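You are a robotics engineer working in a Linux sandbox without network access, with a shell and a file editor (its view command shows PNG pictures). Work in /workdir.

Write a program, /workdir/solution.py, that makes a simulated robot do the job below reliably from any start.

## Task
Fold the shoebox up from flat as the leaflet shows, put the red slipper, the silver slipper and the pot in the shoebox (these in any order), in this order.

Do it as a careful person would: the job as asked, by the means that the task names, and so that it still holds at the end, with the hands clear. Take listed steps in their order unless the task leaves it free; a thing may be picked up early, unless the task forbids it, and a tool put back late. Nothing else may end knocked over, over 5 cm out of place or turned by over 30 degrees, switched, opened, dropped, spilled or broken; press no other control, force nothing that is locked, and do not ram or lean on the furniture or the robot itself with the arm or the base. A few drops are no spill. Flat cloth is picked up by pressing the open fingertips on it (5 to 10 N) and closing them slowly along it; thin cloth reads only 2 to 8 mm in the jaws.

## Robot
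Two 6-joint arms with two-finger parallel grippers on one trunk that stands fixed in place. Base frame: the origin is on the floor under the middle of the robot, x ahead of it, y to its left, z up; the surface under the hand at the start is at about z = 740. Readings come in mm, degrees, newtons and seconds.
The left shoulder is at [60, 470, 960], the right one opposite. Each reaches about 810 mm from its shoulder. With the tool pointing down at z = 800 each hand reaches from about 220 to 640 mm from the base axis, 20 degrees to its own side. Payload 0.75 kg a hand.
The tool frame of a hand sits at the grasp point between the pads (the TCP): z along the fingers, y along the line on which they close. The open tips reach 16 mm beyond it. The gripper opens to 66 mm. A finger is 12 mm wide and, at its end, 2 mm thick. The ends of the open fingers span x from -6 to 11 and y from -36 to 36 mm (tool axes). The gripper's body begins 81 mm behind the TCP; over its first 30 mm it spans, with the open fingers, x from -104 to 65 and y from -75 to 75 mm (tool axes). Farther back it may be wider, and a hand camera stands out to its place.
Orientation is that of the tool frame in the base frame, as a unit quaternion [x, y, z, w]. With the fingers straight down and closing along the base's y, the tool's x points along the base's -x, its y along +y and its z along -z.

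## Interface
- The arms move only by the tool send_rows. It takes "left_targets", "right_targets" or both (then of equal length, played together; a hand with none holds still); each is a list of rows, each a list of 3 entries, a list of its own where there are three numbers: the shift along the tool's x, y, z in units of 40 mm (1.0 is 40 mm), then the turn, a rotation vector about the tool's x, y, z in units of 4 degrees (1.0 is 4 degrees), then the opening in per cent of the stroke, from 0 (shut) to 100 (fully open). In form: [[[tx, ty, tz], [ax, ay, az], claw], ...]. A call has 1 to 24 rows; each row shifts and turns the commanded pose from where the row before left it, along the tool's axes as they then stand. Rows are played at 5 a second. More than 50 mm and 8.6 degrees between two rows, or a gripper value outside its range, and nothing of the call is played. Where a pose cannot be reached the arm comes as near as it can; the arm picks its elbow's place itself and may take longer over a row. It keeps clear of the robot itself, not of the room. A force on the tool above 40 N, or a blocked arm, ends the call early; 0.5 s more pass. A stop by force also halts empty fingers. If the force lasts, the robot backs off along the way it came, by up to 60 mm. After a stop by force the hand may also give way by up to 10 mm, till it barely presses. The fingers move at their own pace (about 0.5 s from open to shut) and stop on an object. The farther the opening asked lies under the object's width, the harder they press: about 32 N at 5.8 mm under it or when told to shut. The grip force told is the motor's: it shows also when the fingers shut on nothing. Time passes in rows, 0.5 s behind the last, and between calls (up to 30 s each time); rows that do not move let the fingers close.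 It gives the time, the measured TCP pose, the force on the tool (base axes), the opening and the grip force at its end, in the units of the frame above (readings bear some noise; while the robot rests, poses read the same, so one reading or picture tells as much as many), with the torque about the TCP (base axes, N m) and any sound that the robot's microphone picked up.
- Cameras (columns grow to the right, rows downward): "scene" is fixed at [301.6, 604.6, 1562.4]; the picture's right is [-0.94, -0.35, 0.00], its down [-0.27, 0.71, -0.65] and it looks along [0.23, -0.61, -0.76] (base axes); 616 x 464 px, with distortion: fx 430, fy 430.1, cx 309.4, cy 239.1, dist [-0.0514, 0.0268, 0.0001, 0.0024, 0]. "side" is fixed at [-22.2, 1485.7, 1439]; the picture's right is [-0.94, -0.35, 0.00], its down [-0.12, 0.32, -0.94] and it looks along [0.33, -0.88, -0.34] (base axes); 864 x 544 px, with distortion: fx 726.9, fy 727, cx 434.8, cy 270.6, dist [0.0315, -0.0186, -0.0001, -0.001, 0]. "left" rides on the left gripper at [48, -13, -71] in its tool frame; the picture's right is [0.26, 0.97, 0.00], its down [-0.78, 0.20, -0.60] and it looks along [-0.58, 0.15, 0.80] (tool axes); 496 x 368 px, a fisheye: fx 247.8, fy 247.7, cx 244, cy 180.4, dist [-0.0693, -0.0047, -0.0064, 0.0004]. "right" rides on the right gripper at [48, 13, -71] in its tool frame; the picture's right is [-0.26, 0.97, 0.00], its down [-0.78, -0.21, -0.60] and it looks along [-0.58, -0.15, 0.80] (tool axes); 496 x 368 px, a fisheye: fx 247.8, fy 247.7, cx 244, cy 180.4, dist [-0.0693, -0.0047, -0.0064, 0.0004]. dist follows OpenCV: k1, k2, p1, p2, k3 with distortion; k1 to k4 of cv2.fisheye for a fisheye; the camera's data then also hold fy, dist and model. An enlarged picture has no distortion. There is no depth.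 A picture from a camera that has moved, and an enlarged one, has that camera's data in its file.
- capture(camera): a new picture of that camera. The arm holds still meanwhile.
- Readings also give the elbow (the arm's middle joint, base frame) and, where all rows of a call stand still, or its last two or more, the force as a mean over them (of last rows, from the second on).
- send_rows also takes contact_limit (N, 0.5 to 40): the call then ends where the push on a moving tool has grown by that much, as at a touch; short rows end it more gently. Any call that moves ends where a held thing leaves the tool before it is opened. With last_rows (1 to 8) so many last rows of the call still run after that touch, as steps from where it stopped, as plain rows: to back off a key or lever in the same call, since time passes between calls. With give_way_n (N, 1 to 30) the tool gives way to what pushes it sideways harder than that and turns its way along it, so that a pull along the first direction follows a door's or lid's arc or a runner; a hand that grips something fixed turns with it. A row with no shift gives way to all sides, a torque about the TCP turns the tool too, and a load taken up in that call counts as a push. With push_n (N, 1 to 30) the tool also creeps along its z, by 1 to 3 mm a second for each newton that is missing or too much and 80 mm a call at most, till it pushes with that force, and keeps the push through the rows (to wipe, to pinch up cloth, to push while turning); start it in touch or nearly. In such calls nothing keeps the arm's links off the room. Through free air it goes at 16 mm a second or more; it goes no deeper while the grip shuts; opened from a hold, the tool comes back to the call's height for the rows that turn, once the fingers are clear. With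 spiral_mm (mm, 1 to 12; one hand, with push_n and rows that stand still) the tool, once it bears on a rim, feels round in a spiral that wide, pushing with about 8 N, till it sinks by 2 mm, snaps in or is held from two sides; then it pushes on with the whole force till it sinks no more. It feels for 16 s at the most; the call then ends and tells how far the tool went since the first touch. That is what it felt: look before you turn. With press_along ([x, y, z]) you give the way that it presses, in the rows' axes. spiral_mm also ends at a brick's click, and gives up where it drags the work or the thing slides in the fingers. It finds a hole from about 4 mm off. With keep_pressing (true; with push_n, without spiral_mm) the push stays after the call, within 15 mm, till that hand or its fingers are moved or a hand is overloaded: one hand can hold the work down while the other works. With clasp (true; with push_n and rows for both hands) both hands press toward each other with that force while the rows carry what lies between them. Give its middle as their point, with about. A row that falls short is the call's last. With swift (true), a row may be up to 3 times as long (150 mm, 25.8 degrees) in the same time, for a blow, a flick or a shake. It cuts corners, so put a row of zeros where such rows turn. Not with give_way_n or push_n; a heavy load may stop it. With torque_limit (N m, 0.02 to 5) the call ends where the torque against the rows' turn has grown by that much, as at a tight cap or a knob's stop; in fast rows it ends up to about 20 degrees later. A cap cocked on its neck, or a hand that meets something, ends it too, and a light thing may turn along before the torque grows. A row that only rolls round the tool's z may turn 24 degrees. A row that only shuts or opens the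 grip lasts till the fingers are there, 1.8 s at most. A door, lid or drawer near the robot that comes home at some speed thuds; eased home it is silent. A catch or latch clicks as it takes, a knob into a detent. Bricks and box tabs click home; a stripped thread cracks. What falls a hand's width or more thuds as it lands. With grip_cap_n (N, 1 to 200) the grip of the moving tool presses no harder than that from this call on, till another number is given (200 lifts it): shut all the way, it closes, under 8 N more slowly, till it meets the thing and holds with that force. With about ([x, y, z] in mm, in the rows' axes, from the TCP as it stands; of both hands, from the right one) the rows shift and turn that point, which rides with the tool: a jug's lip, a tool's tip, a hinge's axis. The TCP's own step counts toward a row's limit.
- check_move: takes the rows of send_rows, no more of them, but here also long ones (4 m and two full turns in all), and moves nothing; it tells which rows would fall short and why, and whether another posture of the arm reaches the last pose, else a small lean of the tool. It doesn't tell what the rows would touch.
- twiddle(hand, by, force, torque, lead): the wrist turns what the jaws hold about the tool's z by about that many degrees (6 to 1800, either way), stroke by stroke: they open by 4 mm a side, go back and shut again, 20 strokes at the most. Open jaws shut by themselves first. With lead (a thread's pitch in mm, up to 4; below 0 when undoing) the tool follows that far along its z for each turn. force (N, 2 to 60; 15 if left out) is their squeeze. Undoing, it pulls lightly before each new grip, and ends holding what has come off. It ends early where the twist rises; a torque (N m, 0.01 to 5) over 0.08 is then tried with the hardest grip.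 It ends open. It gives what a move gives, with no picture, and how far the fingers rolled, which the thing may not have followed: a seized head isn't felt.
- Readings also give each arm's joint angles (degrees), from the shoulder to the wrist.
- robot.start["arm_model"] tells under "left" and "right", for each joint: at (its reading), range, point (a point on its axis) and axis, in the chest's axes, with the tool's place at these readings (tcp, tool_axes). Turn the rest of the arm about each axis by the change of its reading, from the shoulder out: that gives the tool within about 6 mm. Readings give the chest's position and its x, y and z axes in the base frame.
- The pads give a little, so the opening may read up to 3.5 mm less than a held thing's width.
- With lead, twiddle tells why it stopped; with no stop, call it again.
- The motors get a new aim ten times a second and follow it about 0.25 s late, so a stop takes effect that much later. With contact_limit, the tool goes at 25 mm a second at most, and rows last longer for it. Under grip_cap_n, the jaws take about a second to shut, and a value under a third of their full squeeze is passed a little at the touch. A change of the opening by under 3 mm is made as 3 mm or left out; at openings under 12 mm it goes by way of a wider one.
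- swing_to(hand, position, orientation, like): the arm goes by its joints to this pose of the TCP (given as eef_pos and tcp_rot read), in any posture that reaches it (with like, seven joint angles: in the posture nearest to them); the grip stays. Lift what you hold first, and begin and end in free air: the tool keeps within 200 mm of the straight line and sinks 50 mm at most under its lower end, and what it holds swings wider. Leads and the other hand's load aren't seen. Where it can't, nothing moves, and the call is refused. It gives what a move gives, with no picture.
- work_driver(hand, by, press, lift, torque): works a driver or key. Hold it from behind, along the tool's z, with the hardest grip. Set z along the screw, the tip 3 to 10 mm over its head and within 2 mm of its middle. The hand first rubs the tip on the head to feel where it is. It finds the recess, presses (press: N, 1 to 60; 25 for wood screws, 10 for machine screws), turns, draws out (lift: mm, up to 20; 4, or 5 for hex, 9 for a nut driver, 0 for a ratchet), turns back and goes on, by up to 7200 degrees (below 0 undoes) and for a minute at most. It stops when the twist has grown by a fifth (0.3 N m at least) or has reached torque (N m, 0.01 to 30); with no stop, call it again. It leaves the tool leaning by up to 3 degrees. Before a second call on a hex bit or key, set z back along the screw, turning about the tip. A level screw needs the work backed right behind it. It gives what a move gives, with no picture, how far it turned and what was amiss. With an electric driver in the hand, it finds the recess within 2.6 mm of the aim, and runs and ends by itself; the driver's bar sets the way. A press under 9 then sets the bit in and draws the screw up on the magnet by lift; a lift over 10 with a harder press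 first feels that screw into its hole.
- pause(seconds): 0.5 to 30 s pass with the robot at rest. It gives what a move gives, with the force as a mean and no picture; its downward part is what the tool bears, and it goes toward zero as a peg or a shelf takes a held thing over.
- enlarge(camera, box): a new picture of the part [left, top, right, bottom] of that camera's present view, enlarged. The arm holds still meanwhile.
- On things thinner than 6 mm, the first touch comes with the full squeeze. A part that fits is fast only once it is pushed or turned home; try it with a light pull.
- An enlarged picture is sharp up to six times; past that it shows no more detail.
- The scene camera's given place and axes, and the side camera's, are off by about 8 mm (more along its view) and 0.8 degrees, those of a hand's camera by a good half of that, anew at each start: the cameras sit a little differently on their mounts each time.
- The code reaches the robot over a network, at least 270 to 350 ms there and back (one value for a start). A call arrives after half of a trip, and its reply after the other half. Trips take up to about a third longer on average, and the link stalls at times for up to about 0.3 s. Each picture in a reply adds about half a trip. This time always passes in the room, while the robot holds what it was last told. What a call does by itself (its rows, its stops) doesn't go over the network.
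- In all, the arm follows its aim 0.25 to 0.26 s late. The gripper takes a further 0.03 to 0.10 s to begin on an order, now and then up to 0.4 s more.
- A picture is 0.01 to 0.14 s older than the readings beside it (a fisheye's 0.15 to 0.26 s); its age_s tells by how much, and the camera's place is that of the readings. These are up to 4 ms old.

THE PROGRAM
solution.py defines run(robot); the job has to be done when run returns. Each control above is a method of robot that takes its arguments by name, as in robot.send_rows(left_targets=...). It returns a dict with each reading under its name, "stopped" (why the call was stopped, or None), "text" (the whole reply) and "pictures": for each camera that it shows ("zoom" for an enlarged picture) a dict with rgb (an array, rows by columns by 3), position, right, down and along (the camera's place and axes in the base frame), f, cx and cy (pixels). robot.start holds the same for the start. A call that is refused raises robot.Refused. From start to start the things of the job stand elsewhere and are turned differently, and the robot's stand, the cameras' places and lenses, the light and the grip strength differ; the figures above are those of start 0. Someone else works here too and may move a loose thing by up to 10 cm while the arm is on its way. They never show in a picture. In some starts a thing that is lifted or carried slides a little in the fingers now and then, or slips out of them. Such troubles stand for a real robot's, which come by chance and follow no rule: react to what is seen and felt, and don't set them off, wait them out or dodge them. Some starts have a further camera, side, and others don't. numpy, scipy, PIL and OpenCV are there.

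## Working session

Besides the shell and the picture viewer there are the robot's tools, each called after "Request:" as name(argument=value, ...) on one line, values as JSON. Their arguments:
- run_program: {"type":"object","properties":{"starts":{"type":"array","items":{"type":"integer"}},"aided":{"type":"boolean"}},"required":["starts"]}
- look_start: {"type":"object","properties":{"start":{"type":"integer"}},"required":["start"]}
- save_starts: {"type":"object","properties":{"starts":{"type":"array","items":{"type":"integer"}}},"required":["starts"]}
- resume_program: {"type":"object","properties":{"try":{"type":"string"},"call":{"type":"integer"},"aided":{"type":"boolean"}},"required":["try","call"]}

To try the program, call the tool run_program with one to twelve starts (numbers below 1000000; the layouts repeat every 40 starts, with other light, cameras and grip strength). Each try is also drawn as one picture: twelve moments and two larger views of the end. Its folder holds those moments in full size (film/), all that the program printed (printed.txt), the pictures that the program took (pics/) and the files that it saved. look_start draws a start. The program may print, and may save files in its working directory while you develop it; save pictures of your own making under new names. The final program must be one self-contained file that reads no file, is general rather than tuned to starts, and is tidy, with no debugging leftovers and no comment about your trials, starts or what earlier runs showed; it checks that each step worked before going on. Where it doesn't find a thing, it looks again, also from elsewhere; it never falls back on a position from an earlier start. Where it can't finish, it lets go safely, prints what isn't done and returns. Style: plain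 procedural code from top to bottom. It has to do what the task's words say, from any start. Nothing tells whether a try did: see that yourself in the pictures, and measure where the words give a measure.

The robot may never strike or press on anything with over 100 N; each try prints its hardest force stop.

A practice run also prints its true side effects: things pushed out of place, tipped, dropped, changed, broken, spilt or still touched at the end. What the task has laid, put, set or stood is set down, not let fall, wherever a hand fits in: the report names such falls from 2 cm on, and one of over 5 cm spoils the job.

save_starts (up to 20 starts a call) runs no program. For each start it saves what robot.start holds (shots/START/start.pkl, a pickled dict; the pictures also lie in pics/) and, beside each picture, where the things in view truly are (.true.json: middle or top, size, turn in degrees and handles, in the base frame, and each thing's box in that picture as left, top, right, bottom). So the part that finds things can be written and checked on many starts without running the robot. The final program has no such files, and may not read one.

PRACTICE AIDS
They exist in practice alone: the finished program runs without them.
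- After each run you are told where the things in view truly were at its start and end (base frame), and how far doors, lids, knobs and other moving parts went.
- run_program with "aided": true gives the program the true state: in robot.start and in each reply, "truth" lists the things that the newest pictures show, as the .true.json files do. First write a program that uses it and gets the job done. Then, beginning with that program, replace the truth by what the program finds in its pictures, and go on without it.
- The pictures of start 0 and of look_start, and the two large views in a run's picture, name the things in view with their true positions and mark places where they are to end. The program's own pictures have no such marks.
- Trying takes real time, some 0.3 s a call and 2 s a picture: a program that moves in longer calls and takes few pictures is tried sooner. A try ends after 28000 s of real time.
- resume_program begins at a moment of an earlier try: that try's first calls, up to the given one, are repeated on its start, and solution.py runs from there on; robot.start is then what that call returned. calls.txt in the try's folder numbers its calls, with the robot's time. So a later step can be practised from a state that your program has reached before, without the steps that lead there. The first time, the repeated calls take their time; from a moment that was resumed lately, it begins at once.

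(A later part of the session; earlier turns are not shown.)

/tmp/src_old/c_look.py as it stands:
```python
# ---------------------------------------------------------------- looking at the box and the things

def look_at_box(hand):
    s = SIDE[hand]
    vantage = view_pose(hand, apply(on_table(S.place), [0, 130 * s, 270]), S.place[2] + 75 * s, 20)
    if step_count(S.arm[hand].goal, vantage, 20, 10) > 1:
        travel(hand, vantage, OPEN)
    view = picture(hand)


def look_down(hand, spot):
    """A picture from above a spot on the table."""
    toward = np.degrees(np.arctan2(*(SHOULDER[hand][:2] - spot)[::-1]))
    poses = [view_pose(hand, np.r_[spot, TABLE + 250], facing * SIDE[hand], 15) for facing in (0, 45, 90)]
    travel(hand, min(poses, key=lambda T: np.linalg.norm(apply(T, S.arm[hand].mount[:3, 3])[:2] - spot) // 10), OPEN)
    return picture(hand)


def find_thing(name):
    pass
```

```bash
cd /workdir; cat src/b_see.py src/c_look.py
```

```text
# ---------------------------------------------------------------- pictures

# The map of the table: its near right corner, its size in cells and the size of a cell.
MAP_X, MAP_Y, MAP_SHAPE, CELL = 60.0, -720.0, (200, 360), 4.0


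def picture(camera):
    """A new picture, with the camera's best known pose."""
    shot = S.robot.capture(camera=camera)['pictures'][camera]
    light = np.log(cv2.GaussianBlur(shot['rgb'].astype(np.float32), (0, 0), 0.7) + 8)
    view = SimpleNamespace(camera=camera, lens=shot, pose=camera_frame(shot), light=light)
    view.magenta = light[..., 0] + light[..., 2] - 2 * light[..., 1]
    view.lit = light[..., 0] > np.percentile(light[..., 0], 80) - 1.15
    if camera in HANDS:
        view.q = joints_for(camera, view.pose @ np.linalg.inv(S.arm[camera].mount))
        view.pose = camera_pose(camera, view.q, S.arm[camera].errors)
    return view


def camera_frame(shot):
    axes = np.column_stack([shot['right'], shot['down'], shot['along']])
    return frame(Rotation.from_matrix(axes).as_matrix(), shot['position'])


def camera_pose(hand, q, errors):
    return true_pose(hand, q, errors) @ nudge(errors[12:]) @ S.arm[hand].mount


def pixels(view, points, pose=None):
    """Where points of the base frame show in the picture; far outside it if they do not."""
    lens, pose = view.lens, view.pose if pose is None else pose
    x, y, z = np.moveaxis((points - pose[:3, 3]) @ pose[:3, :3], -1, 0)
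    k = lens.get('dist', np.zeros(5))
    angle = np.arctan2(np.hypot(x, y), z)
    if lens.get('model') == 'fisheye':
        scale = angle * np.polyval([k[3], k[2], k[1], k[0], 1], angle ** 2) / (np.hypot(x, y) + 1e-9)
        a, b, unseen = x * scale, y * scale, angle > 1.0
    else:
        a, b, unseen = x / np.maximum(z, 1), y / np.maximum(z, 1), angle > 0.85
        r2 = a * a + b * b
        gain = np.polyval([k[4], k[1], k[0], 1], r2)
        a, b = a * gain + 2 * k[2] * a * b + k[3] * (r2 + 2 * a * a), b * gain + 2 * k[3] * a * b + k[2] * (r2 + 2 * b * b)
    place = np.stack([lens['f'] * a + lens['cx'], lens.get('fy', lens['f']) * b + lens['cy']], -1)
    place[unseen] = -1000
    return place


def sample(image, places, outside=0.0):
    return map_coordinates(image.astype(np.float32), [places[..., 1], places[..., 0]], order=1, cval=outside)


def disc(radius):
    return cv2.getStructuringElement(cv2.MORPH_ELLIPSE, (2 * radius + 1, 2 * radius + 1))


def map_points():
    i, j = np.indices(MAP_SHAPE)
    return np.stack([MAP_X + i * CELL, MAP_Y + j * CELL, np.full(MAP_SHAPE, TABLE)], -1)


def on_map(layer, points):
    """The values of a map at points of the base frame."""
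    return map_coordinates(layer, [(points[..., 0] - MAP_X) / CELL, (points[..., 1] - MAP_Y) / CELL], order=1, mode='nearest')


# ---------------------------------------------------------------- the box

CARD = 1.7
HALF_WIDTH, HALF_LENGTH, EAR_HINGE, WALL = 76.0, 105.7, 103.4, 57.0
WALL_EDGE, FLAP_EDGE = 133.2, 223.0
WALL_NAME = {-1: 'front', 1: 'back'}


def box_panels():
    """Each panel of the blank: its parent, the direction in which it leaves it, its hinge's distance
    from the middle, and its outline as it lies flat, beginning at one end of the hinge."""
    panels = {'floor': (None, U, 0, [(-76, -105.7), (76, -105.7), (76, 105.7), (-76, 105.7)])}
    ear = np.array([(131.7, 103.4), (128.5, 152), (116, 174.3), (82, 174.3), (78.3, 170.5), (78.3, 103.4)])
    for across, wall in WALL_NAME.items():
        outline = np.array([(76, -103.4), (133.2, -103.4), (133.2, 103.4), (76, 103.4)]) * [across, 1]
        panels[wall] = ('floor', U * across, HALF_WIDTH, outline)
        for hand, s in SIDE.items():
            panels[f'{hand} {wall} ear'] = (wall, V * s, EAR_HINGE, ear * [across, s])
    for hand, s in SIDE.items():
        parent = 'floor'
        for name, near, far, wide, narrow in (('outer', 105.7, 162.7, 77.2, 77.2), ('top', 162.7, 167.6, 74.5, 74.5),
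                                              ('inner', 167.6, 223, 74.5, 71)):
            outline = np.array([(wide, near), (narrow, far), (-narrow, far), (-wide, near)]) * [1, s]
            panels[f'{hand} {name}'] = (parent, V * s, near, outline)
            parent = f'{hand} {name}'
    return {name: SimpleNamespace(parent=parent, out=out, hinge=hinge, outline=np.c_[outline, np.zeros(len(outline))])
            for name, (parent, out, hinge, outline) in panels.items()}


PANELS = box_panels()


def panel_frames(place, folds):
    """For each panel, the frame that carries its flat outline to where it stands."""
    frames = {}
    for name, panel in PANELS.items():
        if panel.parent is None:
            frames[name] = shifted(on_table(place), W * CARD / 2)
        else:
            turn = Rotation.from_rotvec(np.cross(panel.out, W) * np.radians(folds[name])).as_matrix()
            frames[name] = frames[panel.parent] @ frame(turn, (np.eye(3) - turn) @ panel.out * panel.hinge)
    return frames


def faces(eye, place, folds):
    """As panel_frames, for the face of each panel that is turned to the eye."""
    return {name: shifted(T, T[:3, 2] * CARD / 2 * np.sign((eye - T[:3, 3]) @ T[:3, 2]))
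            for name, T in panel_frames(place, folds).items()}


def cast(eye, points):
    """The points of the table that these points hide from the eye."""
    return (eye + (points - eye) * ((eye[2] - TABLE) / (eye[2] - points[..., 2:])))[..., :2]


def shadow(eye, place, folds, cell, size):
    """The part of the table that the box hides from the eye, as a square map round the box's middle."""
    mask = np.zeros((size, size), np.uint8)
    for name, T in faces(eye, place, folds).items():
        corners = (cast(eye, apply(T, PANELS[name].outline)) - place[:2]) / cell + size // 2
        cv2.fillConvexPoly(mask, np.round(corners[:, ::-1] * 16).astype(np.int32), 1, shift=4)
    return mask


def box_cover(points, place, folds, eye):
    """Whether the box hides these points of the table from the eye."""
    cells = np.moveaxis(points[..., :2] - place[:2], -1, 0) / 2 + 250
    return map_coordinates(shadow(eye, place, folds, 2.0, 500), cells, order=0)


def edge_marks(name):
    """Marks along a flat panel's edges: each a point, one beside it on the edge and one inside the panel."""
    outline, marks = PANELS[name].outline, []
    for a, b in zip(outline, np.roll(outline, -1, 0)):
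        length = np.linalg.norm(b - a)
        if length < 9:
            continue
        along = (b - a) / length
        inward = np.cross(W, along) * np.sign(np.cross(W, along) @ (outline.mean(0) - a))
        for point in a + np.linspace(2.5, length - 2.5, int(length / 4))[:, None] * along:
            tab = abs(point[1]) > FLAP_EDGE - 1 and 24 < abs(point[0]) < 57
            if not tab:
                marks.append([point, point + along, point + inward])
    return np.array(marks)


MARKS = {name: edge_marks(name) for name in PANELS}


def outline_marks(eye, place, folds):
    """For each panel, the marks that the eye sees against the table."""
    mask, chosen = shadow(eye, place, folds, 1.0, 900), {}
    for name, T in faces(eye, place, folds).items():
        point, beside, inside = np.moveaxis(cast(eye, apply(T, MARKS[name])), 1, 0)
        normal = (beside - point)[:, ::-1] * [1, -1]
        normal /= np.linalg.norm(normal, axis=1, keepdims=True) + 1e-9
        depth = (normal * (inside - point)).sum(1)
        free = abs(depth) > 0.2
        for distance in (3, 7):
            beyond = point - normal * np.sign(depth)[:, None] * distance - place[:2] + 450
            free &= map_coordinates(mask, beyond.T, order=0) == 0
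        chosen[name] = MARKS[name][free]
    return chosen


def search_box(views, place, folds, shift, turn):
    """The place within `shift` and `turn` of the given one where the box best covers the pink in the pictures."""
    size, best = 161, (-np.inf, place)
    pink = 0
    for view in views:
        evidence = np.clip((view.magenta - 0.05) / 0.1, -1, 1) * view.lit
        pink = pink + sample(evidence, pixels(view, map_points()))
    pink = np.pad(np.clip(pink, -1, 1), size // 2)
    near = np.linalg.norm(map_points()[..., :2] - place[:2], axis=-1) <= shift
    for angle in place[2] + np.arange(-turn, turn + 1, 3):
        mask = shadow(views[0].pose[:3, 3], np.r_[place[:2], angle], folds, CELL, size)
        template = 2.0 * mask - cv2.dilate(mask, np.ones((17, 17), np.uint8))
        score = np.where(near, cv2.matchTemplate(pink, template.astype(np.float32), cv2.TM_CCORR) / abs(template).sum(), -1)
        cell = np.unravel_index(score.argmax(), MAP_SHAPE)
        if score[cell] > best[0]:
            best = score[cell], np.r_[map_points()[cell][:2], angle]
    return best[1], best[0]


def fit_edges(view, project, spread, radii):
    """Find the parameters x, of about the given spread, that lay the marks project(x) on the edges of the pink.
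    Gives them, their covariance, and for each mark whether it could be seen and whether it lies on an edge."""
    x = np.zeros(len(spread))
    for radius in radii:
        point, beside, inside = np.moveaxis(project(x), 1, 0)
        normal = (beside - point)[:, ::-1] * [1, -1]
        normal /= np.linalg.norm(normal, axis=1, keepdims=True) + 1e-9
        normal *= -np.sign((normal * (inside - point)).sum(1, keepdims=True))
        offsets = np.arange(-radius - 1.5, radius + 1.6, 0.5)
        line = point[:, None] + normal[:, None] * offsets[:, None]
        magenta, lit = np.minimum(sample(view.magenta, line), 0.45), sample(view.lit, line) > 0.5
        visible = lit[:, 6:] & lit[:, :-6]
        fall = (magenta[:, :-6] - magenta[:, 6:]) * visible * (magenta[:, 6:] < 0.15)
        found = fall.max(1) > max(0.08, 0.4 * np.percentile(fall.max(1), 90))
        peak = np.maximum(fall - 0.6 * fall.max(1, keepdims=True), 0) * (abs(np.arange(fall.shape[1]) - fall.argmax(1)[:, None]) <= 4)
        target = point + normal * ((peak @ offsets[3:-3]) / (peak.sum(1) + 1e-9))[:, None]
        prior = np.diag((max(1, radius / 2) / spread) ** 2)
        for _ in range(3):
            now = project(x)[:, 0]
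            miss = ((now - target) * normal).sum(1)
            slope = np.stack([((project(x + step)[:, 0] - now) * normal).sum(1) / 0.05 for step in np.eye(len(x)) * 0.05], 1)
            weight = found * (abs(slope).max(1) < 100) / (1 + (miss / max(0.6, radius / 4)) ** 2)
            information = slope.T @ (slope * weight[:, None]) + prior
            x -= np.linalg.solve(information, slope.T @ (weight * miss) + prior @ x)
    return x, np.linalg.inv(information), visible.mean(1) > 0.8, found & (abs(miss) < 1.5)


# ---------------------------------------------------------------- finding the blank and calibrating the hands

# Poses for calibration: the camera's u, v and height over the blank, the way it faces, and the hand's lean
# toward that way and to the left of it. They are given for the left hand.
CALIBRATION_VIEWS = ((0, 170, 320, -90, 0, 0), (-30, 130, 290, 0, 10, 0), (0, 110, 290, 80, 20, 0), (-40, 60, 210, 45, 0, 22),
                     (0, 210, 220, -90, -22, 0), (-90, 100, 210, -30, -10, -20), (60, 140, 220, -140, 15, 20),
                     (40, 130, 300, -185, 15, 0))
ERROR_SPREAD = np.array([0.4, 0.4, 0.4, 2, 2.5, 2, 5, 5, 2, 0.3, 0.3, 0.3, 4, 4, 4, 0.5, 0.5, 0.5])


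def view_pose(hand, eye, facing, lean, side_lean=0):
    """A tool pose with the camera at `eye`, or as near to it as the arm can bring it."""
    back = W + np.tan(np.radians(lean)) * heading(facing) + np.tan(np.radians(side_lean)) * heading(facing + 90)
    T = tool_pose(NO_FORCE, -back, heading(facing + 90))
    T = shifted(T, eye - apply(T, S.arm[hand].mount[:3, 3]))
    shifts = np.array([r * heading(a) for r in range(0, 300, 10) for a in range(0, 360, 15)])
    poses = np.repeat(T[None], len(shifts), 0)
    poses[:, :3, 3] += shifts
    return poses[np.argmax(np.minimum(slack(hand, poses), 5))]


def find_blank():
    """Roughly where the flat blank lies."""
    views = [picture('scene')]
    for ahead, aside in ((350, 200), (450, 300), (300, 450)):
        for hand, s in SIDE.items():
            travel(hand, view_pose(hand, np.array([ahead, aside * s, TABLE + 360]), -80 * s, 5), OPEN)
            views.append(picture(hand))
            park(hand)
        place, score = search_box(views, np.array([400.0, 0, 0]), S.folds, 400, 90)
        if score > 0.4:
            return place
    raise Stuck('the flat shoebox is not to be seen')


def measure_camera(view, place, radii):
    """The camera's pose in the frame of the flat blank, and its covariance; None if the blank does not show well."""
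    view.pose = camera_pose(view.camera, view.q, S.arm[view.camera].errors)
    chosen = outline_marks(view.pose[:3, 3], place, S.folds)
    marks = apply(shifted(on_table(place), W * CARD), np.concatenate(list(chosen.values())))
    pivot = shifted(np.eye(4), W * 250)

    def pose(x):
        return view.pose @ pivot @ nudge(x) @ np.linalg.inv(pivot)

    x, covariance, visible, matched = fit_edges(view, lambda x: pixels(view, marks, pose(x)), np.repeat([1.2, 0.25], 3) * radii[0], radii)
    if matched.sum() < max(50, 0.5 * visible.sum()):
        return None
    return SimpleNamespace(view=view, pose=np.linalg.inv(on_table(place)) @ pose(x) @ pivot, pivot=pivot,
                           whiten=np.linalg.inv(np.linalg.cholesky(covariance + np.diag([0.5] * 3 + [0.1] * 3) ** 2)))


def fit_errors(sights):
    """Fit the blank's place and both arms' errors to the measured camera poses. Gives each sight's misfit."""
    def misfits(x):
        errors, rows = dict(zip(HANDS, x[3:].reshape(2, -1))), []
        for sight in sights:
            hand = sight.view.camera
            off = np.linalg.inv(on_table(x[:3]) @ sight.pose) @ camera_pose(hand, sight.view.q, errors[hand]) @ sight.pivot
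            rows.append(sight.whiten @ np.r_[off[:3, 3], np.degrees(Rotation.from_matrix(off[:3, :3]).as_rotvec())])
        return np.array(rows)

    start = np.r_[S.place, S.arm['left'].errors, S.arm['right'].errors]
    x = least_squares(lambda x: np.r_[misfits(x).ravel(), x[3:] / np.tile(ERROR_SPREAD, 2)], start,
                      loss='soft_l1', f_scale=2, max_nfev=12).x
    S.place = x[:3]
    for hand, errors in zip(HANDS, x[3:].reshape(2, -1)):
        S.arm[hand].errors = errors
        S.arm[hand].goal = true_pose(hand, S.arm[hand].q)
    return np.sqrt((misfits(x) ** 2).mean(1))


def calibrate():
    """Learn from pictures of the blank how far the hands truly are from their readings. Gives the pictures."""
    for _ in range(3):
        S.place, views, sights = find_blank(), [], []
        for hand, s in SIDE.items():
            for u, v, height, facing, lean, side_lean in CALIBRATION_VIEWS:
                eye = apply(on_table(S.place), [u, v * s, height])
                travel(hand, view_pose(hand, eye, facing * s, lean, side_lean * s))
                views.append(picture(hand))
                sight = measure_camera(views[-1], search_box(views[-1:], S.place, S.folds, 120, 12)[0], (16, 12, 8, 5, 3, 3))
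                if sight:
                    sights.append(sight)
                    if sum(other.view.camera == hand for other in sights) in (1, 3):
                        fit_errors(sights)
            park(hand)
        for _ in range(2):
            good = [sight for sight, misfit in zip(sights, fit_errors(sights)) if misfit < 2.5] if sights else []
            if good:
                fit_errors(good)
            sights = list(filter(None, (measure_camera(view, S.place, (8, 5, 3, 3)) for view in views)))
        if all(sum(sight.view.camera == hand for sight in good) >= 6 for hand in HANDS):
            return views
        for hand in HANDS:
            S.arm[hand].errors = np.zeros(18)
            S.arm[hand].goal = true_pose(hand, S.arm[hand].q)
    raise Stuck('the hands cannot be calibrated on the flat shoebox')


def map_table(views):
    """Map how far each point lies inside the table's near edge, and how far it lies from the leaflet."""
    points = map_points()
    blank = box_cover(points, S.place, S.folds, W * 1e5) > 0
    near = np.linalg.norm(points[..., :2] - S.place[:2], axis=-1) < 380
    layers = []
    for view in views:
        place = pixels(view, points)
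        lit = sample(view.lit, place) > 0.99
        red, green, blue = (sample(view.light[..., k], place) for k in range(3))
        if (blank & lit).any():
            yellow = green - blue - np.median((green - blue)[blank & lit])
            layer = [yellow / np.percentile(yellow[near & lit], 75), red - np.median(red[near & lit])]
            layers.append(np.ma.array(layer, mask=[~lit, ~lit]))
    wood, bright = np.ma.median(np.ma.array(layers), 0).filled(-1)
    y = np.arange(-500, 500, 10.0)

    def step_at(edge):
        line = np.stack([edge[0] + edge[1] * y, y], -1)
        return np.percentile(on_map(bright + 0.25 * wood, line + [5, 0]) - on_map(bright + 0.25 * wood, line - [5, 0]), 35)

    edges = np.array([(x, slope) for x in range(130, int(S.place[0]) - 60, 2) for slope in np.arange(-0.1, 0.1, 0.005)])
    steps = np.array([step_at(edge) for edge in edges])
    farthest = edges[steps >= min(0.07, steps.max()), 0].max()
    x, slope = edges[np.argmax(steps * (edges[:, 0] > farthest - 14))]
    S.inside_table = points[..., 0] - x - slope * points[..., 1]
    other = (wood < 0.55) & (wood > -1) & (points[..., 0] > S.place[0]) & (cv2.dilate(np.uint8(blank), disc(1)) == 0)
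    _, labels, stats, _ = cv2.connectedComponentsWithStats(cv2.morphologyEx(np.uint8(other), cv2.MORPH_OPEN, disc(7)))
    large = 1 + np.flatnonzero(stats[1:, cv2.CC_STAT_AREA] * CELL ** 2 > 15000)
    leaflet = cv2.dilate(np.uint8(np.isin(labels, large)), disc(5)) & other
    S.off_leaflet = (distance_transform_edt(1 - leaflet) - distance_transform_edt(leaflet)) * CELL
    for hand in HANDS:
        S.arm[hand].clear_view = np.sum([view.lit for view in views if view.camera == hand], 0) >= 2


def begin(robot):
    S.robot, S.reply, S.heard, S.arm = robot, robot.start, '', {}
    S.folds = {name: 0.0 for name in PANELS if name != 'floor'}
    S.creased, S.things, S.box_seen = {'front': OVERBEND, 'back': OVERBEND}, {}, True
    for hand in HANDS:
        mount = np.linalg.inv(read_pose(hand)) @ camera_frame(robot.start['pictures'][hand])
        S.arm[hand] = SimpleNamespace(mount=mount, errors=np.zeros(18), jaws=opening(hand))
        take_stock(hand)
    for hand in HANDS:
        park(hand)


# ---------------------------------------------------------------- looking at the box and the things

def picture_of_box(hand):
    s = SIDE[hand]
    vantage = view_pose(hand, apply(on_table(S.place), [0, 140 * s, 280]), S.place[2] + 75 * s, 20)
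    if step_count(S.arm[hand].goal, vantage, 20, 10) > 1:
        travel(hand, vantage, OPEN)
    return picture(hand)


def look_at_box(hand, expected=None):
    view = picture_of_box(hand)


def look_down(spot):
    """A picture from above a spot on the table, taken by the hand on that side."""
    hand = 'left' if spot[1] > 0 else 'right'
    poses = [view_pose(hand, np.r_[spot, TABLE + 250], facing * SIDE[hand], 15) for facing in (0, 45, 90)]
    park(OTHER[hand])
    travel(hand, min(poses, key=lambda T: np.linalg.norm(apply(T, S.arm[hand].mount[:3, 3])[:2] - spot) // 10), OPEN)
    return picture(hand)


def spot_things(view):
    pass


def find_thing(name):
    pass
```

```bash
cd /workdir; cat src/d_fold.py src/e_plan.py
```

```text
# ---------------------------------------------------------------- folding

WALL_GRIP, EAR_GRIP, EAR_GRIP_HEIGHT = 55.0, 50.0, 40.0
PIN_FORCE, DRAG_FORCE = 20.0, 14.0
OVERBEND = 160.0
# The tips of the inner and the outer finger, as (v, z), that roll an end wall in.
ROLL = (((175, 135), (220, 95)), ((175, 72), (220, 32)), ((135, 74), (180, 30)), ((97, 74), (142, 30)), ((75, 74), (120, 36)),
        ((62, 66), (108.5, 38)), ((64, 50), (108.5, 32)), ((70, 34), (108, 24)), ((82, 20), (107.5, 18)),
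        ((86, 14), (108.5, 17)))


def jaw_pose(hand, out, reach, height, jaws, tilt=0):
    """In the box frame: the jaws close along `out`, with the outer fingertip at this reach and height, lower by `tilt`."""
    along, across = -W * cos(tilt) - out * sin(tilt), out * cos(tilt) - W * sin(tilt)
    way_round = np.sign(np.cross(across, along) @ (-SIDE[hand] * V if out[0] else -U))
    tip = out * reach + W * height + V * SIDE[hand] * WALL_GRIP * abs(out[0])
    return tool_pose(tip, along, across * way_round, way_round * jaws / 2)


def pin_pose(hand, u, v, lean, roll=0):
    """In the box frame: shut fingers on the flat card, leaning to their own side, the camera toward the other."""
    s = SIDE[hand]
    return tool_pose([u, v * s, CARD + 6 * sin(lean)], -W * cos(lean) - V * s * sin(lean), V * sin(roll) - U * s * cos(roll))


def panel_pose(hand, out, hinge, angle, jaws, length=WALL, under=1.0):
    """The outer fingertip behind a panel that stands at this angle, at least `under` below its edge."""
    if angle > 84:
        return jaw_pose(hand, out, hinge + (length - 13) * cos(angle) + sin(angle) - 1, (length - 13) * sin(angle) - cos(angle) + 1, jaws)
    tilt, under = np.interp(angle, [45, 84], [8, 0]), max(under, np.interp(angle, [45, 84], [0, 13]))
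    inset = np.interp(angle, [0, 20, 70, 84], [1, 3, 3, 1.5]) + under * sin(tilt)
    return jaw_pose(hand, out, hinge + length * cos(angle) - inset, length * sin(angle) - under, jaws, tilt)


def ear_pose(hand, across, angle, turn=None):
    """The jaws astride an ear that stands at this angle."""
    s = SIDE[hand]
    swung, turned = (about_z(np.radians(a) * across * s) for a in (angle, angle if turn is None else turn))
    grip = [across * HALF_WIDTH, s * EAR_HINGE, EAR_GRIP_HEIGHT] + swung @ [across, s * EAR_GRIP, 0]
    return tool_pose(grip, -W, turned @ U * across * s)


def roll_pose(hand, inner, outer):
    """The pose and the opening that put the fingertips at these places."""
    along, up = np.subtract(outer, inner)
    jaws = np.hypot(along, up)
    return jaw_pose(hand, V * SIDE[hand], *outer, jaws, np.degrees(np.arctan2(-up, along))), jaws


def seat_pose(hand):
    """Shut fingertips on the inner edge of an end wall's top."""
    s = SIDE[hand]
    return tool_pose([0, 101 * s, WALL + CARD], -W * cos(8) - V * s * sin(8), U * s)


def at_box(pose=None, jaws=None, force=None):
    """A waypoint given in the box frame."""
    box = on_table(S.place)
    return way(None if pose is None else box @ pose, jaws, None if force is None else box[:3, :3] @ force)


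def fingertip(hand, out):
    """Where the outer fingertip is, as its distance along `out` and its height."""
    tips = apply(np.linalg.inv(on_table(S.place)) @ here(hand), [[0, side * opening(hand) / 2, TIP] for side in (1, -1)])
    tip = max(tips, key=lambda tip: tip @ out)
    return tip @ out, tip[2]


def astray(hand):
    return np.linalg.norm(here(hand)[:3, 3] - S.arm[hand].goal[:3, 3])


def press_on(poses, force):
    """Set shut fingers on the box and keep them pressing."""
    targets = {hand: on_table(S.place) @ pose for hand, pose in poses.items()}
    targets = {hand: T for hand, T in targets.items() if not S.arm[hand].force.any() or step_count(S.arm[hand].goal, T, 10, 5) > 1}
    for hand, T in targets.items():
        travel(hand, T, 3)
    if targets:
        move_both({hand: [way(shifted(T, W * 15))] for hand, T in targets.items()}, mm=20)
        move_both({hand: [way(T), way(force=-W * force)] for hand, T in targets.items()}, mm=5)


def meet_edge(hand, out, edge, jaws, tilt):
    """Set the outer fingertip on the table beside a raw edge and slide it against that edge."""
    def at(beyond, height, force=None):
        return at_box(jaw_pose(hand, out, edge + beyond, height, jaws, tilt), jaws, force)

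    move(hand, at(8, 6), mm=18, degrees=4)
    move(hand, at(7, 0), at(7, 0, -7 * W), at(6, 0, -5 * W), at(-2, 0, -5 * W - 10 * out), mm=2.5)
    if fingertip(hand, out)[0] > edge + 0.5:
        move(hand, at(-3, 0, -3 * W - 13 * out), wait=1)
    return at(-1, 0, -9 * W - 7 * out)


def loosen_edge(hand, out, edge):
    """Rock the hand over onto its inner fingertip, so that the outer one takes the flat edge up a little
    by friction. Let go, the edge stays a hair over the table, which gives the finger a hold under it."""
    jaws = OPEN - 4
    travel(hand, at_box(jaw_pose(hand, out, edge + 8, 0, jaws, 4))[0], jaws)
    pressed = meet_edge(hand, out, edge, jaws, 4)
    rocked = [at_box(jaw_pose(hand, out, edge - 1, max(0, CARD - jaws * sin(tilt)), jaws, tilt)) for tilt in (1.5, -1.7)]
    move(hand, pressed, *rocked, degrees=0.7)
    move(hand, way(jaws=OPEN, force=NO_FORCE), way(), at_box(jaw_pose(hand, out, edge + 8, 6, OPEN)), mm=5)


def raise_panel(hand, out, hinge, first, last, length=WALL):
    """Get the outer fingertip behind a panel that stands at the first angle, and swing it up to the last."""
    scale = WALL / length
    first = np.clip(first, scale, 84)
    edge, height = hinge + length * cos(first), length * sin(first)
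    if height < 8:
        loosen_edge(hand, out, edge)
    else:
        beside = at_box(jaw_pose(hand, out, edge + 10, max(0, height - 14), OPEN, 8 * cos(first)))
        travel(hand, beside[0], OPEN, max(110, height + 20))
        move(hand, beside)
    if height < 14:
        move(hand, meet_edge(hand, out, edge, OPEN, 8), at_box(force=-7 * out))

    def at(angle):
        jaws = np.interp(angle - max(first, 35), [0, 45], [OPEN, 26])
        inward = np.interp(angle, [2, 8, 45, 84, 160], [7, 1 + 6 * scale, 1 + 6 * scale, 3, 1])
        push = W * min(0.2 * angle, 3 * scale) * cos(angle) - out * inward
        return at_box(panel_pose(hand, out, hinge, angle, jaws, length, min(height, 14)), jaws, push)

    angles = [first + 1.2 * scale]
    while angles[-1] < last:
        angles.append(min(last, angles[-1] + np.clip(angles[-1] / 6, 1.2 * scale, 8 * scale)))
    move(hand, *map(at, angles), mm=12)


def fold_wall(hand, across):
    """Raise a long wall and crease it so far that it springs back to upright."""
    name, out = WALL_NAME[across], U * across
    angle = S.folds[name]
    top = S.creased[name] = min(170, S.creased[name] + (90 - angle) / 0.75 * (angle > 70))
    raise_panel(hand, out, HALF_WIDTH, angle, top)
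    push = 4
    for _ in range(5):
        missing = np.degrees(np.arcsin(np.clip((fingertip(hand, out)[1] - 1.9) / 44, -1, 1))) - (180 - top)
        if missing < 1 or push >= 28:
            break
        push = min(28, push + min(8, 1 + missing))
        move(hand, way(force=-W * push), wait=1)
    back = [at_box(panel_pose(hand, out, HALF_WIDTH, a, 26)) for a in np.linspace(top - 10, 85, 8)]
    move(hand, way(force=NO_FORCE), *back, at_box(jaw_pose(hand, out, HALF_WIDTH + 13, 44, 26)), mm=12)


def fold_ear(hand, across):
    """Pinch an ear and turn it in, so far that it springs back to lie across the end."""
    angle = S.folds[f'{hand} {WALL_NAME[across]} ear']
    astride = at_box(ear_pose(hand, across, angle, max(angle, -15)))
    travel(hand, astride[0], 50)
    move(hand, astride)
    angle = max(angle, -15)
    move(hand, at_box(ear_pose(hand, across, angle), 0), mm=8, wait=2, grip_cap_n=200)
    turning = np.r_[np.arange(angle, OVERBEND - 4, 8), OVERBEND, OVERBEND, np.arange(OVERBEND - 7, 95, -7)]
    move(hand, *(at_box(ear_pose(hand, across, a)) for a in turning), at_box(ear_pose(hand, across, 90), 24), way(), mm=12, degrees=8.1)


def raise_end(hand, first):
    """Swing the whole end up against the ears, and crease its flap over the top of the outer wall."""
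    out = V * SIDE[hand]
    raise_panel(hand, out, HALF_LENGTH, first, 90, FLAP_EDGE - HALF_LENGTH)
    arc = [at_box(shifted(panel_pose(hand, out, HALF_LENGTH, a, 26, WALL + 4), W * WALL), force=-3 * out * sin(a)) for a in range(100, 161, 10)]
    move(hand, *arc, way(force=NO_FORCE), *arc[-3:0:-2], at_box(jaw_pose(hand, out, 150, 125, 26), force=NO_FORCE), mm=12)


def roll_end(hand):
    """Push the outer wall upright, roll the inner wall over the ears, and stroke it down into its slots."""
    out = V * SIDE[hand]
    poses = [at_box(*roll_pose(hand, *tips)) for tips in ROLL]
    move(hand, *poses[:2], mm=20, grip_cap_n=200)
    for first, last in ((2, 6), (6, 8), (8, 10)):
        move(hand, *poses[first:last], mm=6, degrees=3)
        if astray(hand) > 14:
            raise Halted('the end wall does not give')

    def at(height, jaws, force=None):
        return at_box(jaw_pose(hand, out, 107, height, jaws, -8), jaws, force)

    for pull in (7, 10):
        move(hand, way(jaws=15, force=NO_FORCE), at(19, 15), at(19, 8), way(), way(), mm=4)
        move(hand, at(18, 8, pull * out - 6 * W), at(5, 8, pull * (out - 1.8 * W)), mm=2, wait=1)
        if S.heard.count('click') >= 2:
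            break
    move(hand, way(force=NO_FORCE), at_box(jaw_pose(hand, out, 113, 20, 24), 24), mm=12)


def fold_end(hand, _):
    outer, bend = S.folds[f'{hand} outer'], S.folds[f'{hand} top'] + S.folds[f'{hand} inner']
    S.heard = ''
    if outer < 30 or bend < 15:
        raise_end(hand, outer + bend / 2)
    else:
        pose, jaws = roll_pose(hand, *ROLL[0])
        travel(hand, at_box(pose)[0], jaws)
    roll_end(hand)
    if S.heard.count('click') < 2:
        press_on({hand: seat_pose(hand)}, 24)


# ---------------------------------------------------------------- where to do each step

PLACES = np.array([(x, y, turn) for x in range(280, 521, 10) for y in range(-200, 201, 10) for turn in range(-30, 31, 10)], float)
PLACE_FRAMES = np.array([on_table(place) for place in PLACES])
FLOOR_CORNERS = PANELS['floor'].outline


def footprint(folds):
    """Points round the box, in its own frame."""
    corners = np.concatenate([apply(T, PANELS[name].outline) for name, T in panel_frames(np.zeros(3), folds).items()])
    hull = cv2.convexHull(corners[:, :2].astype(np.float32))[:, 0]
    rim = np.concatenate([np.linspace(a, b, 4, endpoint=False) for a, b in zip(hull, np.roll(hull, -1, 0))])
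    return np.c_[rim, np.zeros(len(rim))]


def option(hand, pin, poses, support, reach):
    """A way to do a step with this hand: the other's pin and the poses that must be in reach, the points
    that must lie over the table, and where the fingers reach beyond the box."""
    pin = pin_pose(OTHER[hand], *pin)
    return SimpleNamespace(hand=hand, pin=pin, poses=[(hand, pose) for pose in poses] + [(OTHER[hand], pin)],
                           support=np.array(support), reach=np.array(reach))


def wall_step(across):
    name, out, options = WALL_NAME[across], U * across, []
    for hand, s in SIDE.items():
        poses = [jaw_pose(hand, out, WALL_EDGE + 8, 0, OPEN, 8)] + [panel_pose(hand, out, HALF_WIDTH, a, 26) for a in (90, OVERBEND)]
        tip = out * (WALL_EDGE + 14) + V * s * WALL_GRIP
        options.append(option(hand, (-45 * across, 22, 20), poses, [tip, [-60, 50, 0], [-60, -50, 0]], [tip + out * 5]))
    return SimpleNamespace(name=f'the {name} wall', act=fold_wall, across=across, options=options, bounds={name: (85, 101)},
                           result={name: 90, f'left {name} ear': -35, f'right {name} ear': -35})


def ear_step(hand, across):
    name = f'{hand} {WALL_NAME[across]} ear'
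    poses = [ear_pose(hand, across, angle, max(angle, -15)) for angle in (-35, *np.linspace(-15, OVERBEND, 10))]
    options = [option(hand, (0, 50, 17), poses, FLOOR_CORNERS * 0.8, [poses[0][:3, 3] + U * across * 30])]
    return SimpleNamespace(name=f'the {name}', act=fold_ear, across=across, options=options, bounds={name: (60, 115)}, result={name: 82})


def end_step(hand):
    out = V * SIDE[hand]
    poses = [jaw_pose(hand, out, *spot) for spot in ((FLAP_EDGE + 8, 0, OPEN, 8), (106, 105, 26), (60, 73, 26), (107, 5, 8, -8))]
    poses += [seat_pose(hand), *(roll_pose(hand, *tips)[0] for tips in ROLL)]
    tip = out * (FLAP_EDGE + 30)
    options = [option(hand, (0, 50, 17), poses, [*FLOOR_CORNERS * 0.8, out * (FLAP_EDGE + 8) - U * 10], [tip + U * 25, tip - U * 25])]
    result = {f'{hand} outer': 90, f'{hand} top': 90, f'{hand} inner': 90}
    return SimpleNamespace(name=f'the {hand} end wall', act=fold_end, across=0, options=options, result=result,
                           bounds={name: (75, 106) for name in result})


def packing_step():
    poses = [(hand, tool_pose([0, v * s, 8], -W, V)) for hand, s in SIDE.items() for v in (70, 16)]
    options = [SimpleNamespace(poses=poses, support=FLOOR_CORNERS, reach=np.zeros((0, 3)))]
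    return SimpleNamespace(name='packing', options=options, result={})


def all_steps():
    """The steps in the leaflet's order, each with the points round the box before it."""
    steps = [wall_step(1), wall_step(-1), *(ear_step(hand, across) for hand in HANDS for across in (-1, 1)),
             end_step('right'), end_step('left'), packing_step()]
    folds = dict(S.folds)
    for step in steps:
        step.rim = footprint(folds)
        folds.update(step.result)
        step.margin = margins(step, PLACE_FRAMES).max(0)
    return steps


def least_on(layer, frames, points):
    return on_map(layer, np.swapaxes(frames[:, :3, :3] @ points.T + frames[:, :3, 3:], 1, 2)).min(1)


def margins(step, frames):
    """For each option of the step and each place of the box, by how much (about mm) it can be done there."""
    return np.array([np.min([*(slack(hand, frames @ pose) for hand, pose in way_to.poses),
                             least_on(S.inside_table, frames, way_to.support),
                             least_on(S.off_leaflet, frames, np.r_[step.rim, way_to.reach]) - 6], 0) for way_to in step.options])


def suits(step, place):
    return margins(step, on_table(place)[None]).max() >= min(3, step.margin.max() - 10)


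def best_place(steps, place):
    """The place that suits the first step, and as many of the next ones as may be."""
    margin = np.minimum.accumulate([step.margin for step in steps])
    count = max(1, (margin.max(1) >= 12).sum())
    way_there = np.linalg.norm((PLACES - place) * [1, 1, 3], axis=1)
    return PLACES[np.argmax(np.minimum(margin[count - 1], 30) - 0.03 * way_there)]


def route(start, end, rim):
    """Places from start to end, curving toward the robot as far as needed to keep off the leaflet."""
    shares = np.linspace(0, 1, 13)[:, None]
    routes = [start + (end - start) * shares - U * bow * np.sin(np.pi * shares) ** 0.7 for bow in (0, 15, 30, 50)]
    room = [least_on(S.off_leaflet, np.array([on_table(place) for place in places[2:-1]]), rim).min() for places in routes]
    return routes[np.argmax(np.minimum(room, 10))]


def drag_box(end):
    """Slide the box over the table under the fingertips of both hands."""
    places, poses = route(S.place, end, footprint(S.folds)), {}
    frames = np.array([on_table(place) for place in places])
    for hand in HANDS:
        flat = max(abs(S.folds[f'{hand} {name}']) for name in ('outer', 'top', 'inner')) < 6
        spots = [(u, 50, 17, roll) for u in (0, -35, 35) for roll in (0, 90)]
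        spots += [(u, v, lean, roll) for u in (0, -40, 40) for v in (145, 195) for lean in (10, 20) for roll in (0, 45, 90)] * flat

        def merit(spot):
            pose = pin_pose(hand, *spot)
            room = min(slack(hand, frames @ pose).min(), least_on(S.inside_table, frames, pose[None, :3, 3]).min() - 15)
            return min(room, 20) - 0.02 * (abs(spot[1] - 145) + abs(spot[0]) + spot[2] + spot[3] / 10)

        poses[hand] = pin_pose(hand, *max(spots, key=merit))
    for hand in HANDS:
        if S.arm[hand].goal[1, 3] * SIDE[hand] < 300:
            park(hand)
    press_on(poses, DRAG_FORCE)
    paths = {}
    for hand, pose in poses.items():
        steps = np.diff((frames @ pose)[:, :3, 3], axis=0)
        pulls = 0.3 * steps / (np.linalg.norm(steps, axis=1, keepdims=True) + 0.1)
        paths[hand] = [way(T @ pose, force=(pull - W) * DRAG_FORCE) for T, pull in zip(frames[1:], pulls)]
    move_both(paths, mm=12, degrees=3)
    move_both({hand: [way(force=NO_FORCE), way(lifted(S.arm[hand].goal, 15)), way(lifted(S.arm[hand].goal, 110))] for hand in HANDS}, mm=18)
    S.place = end.copy()
```

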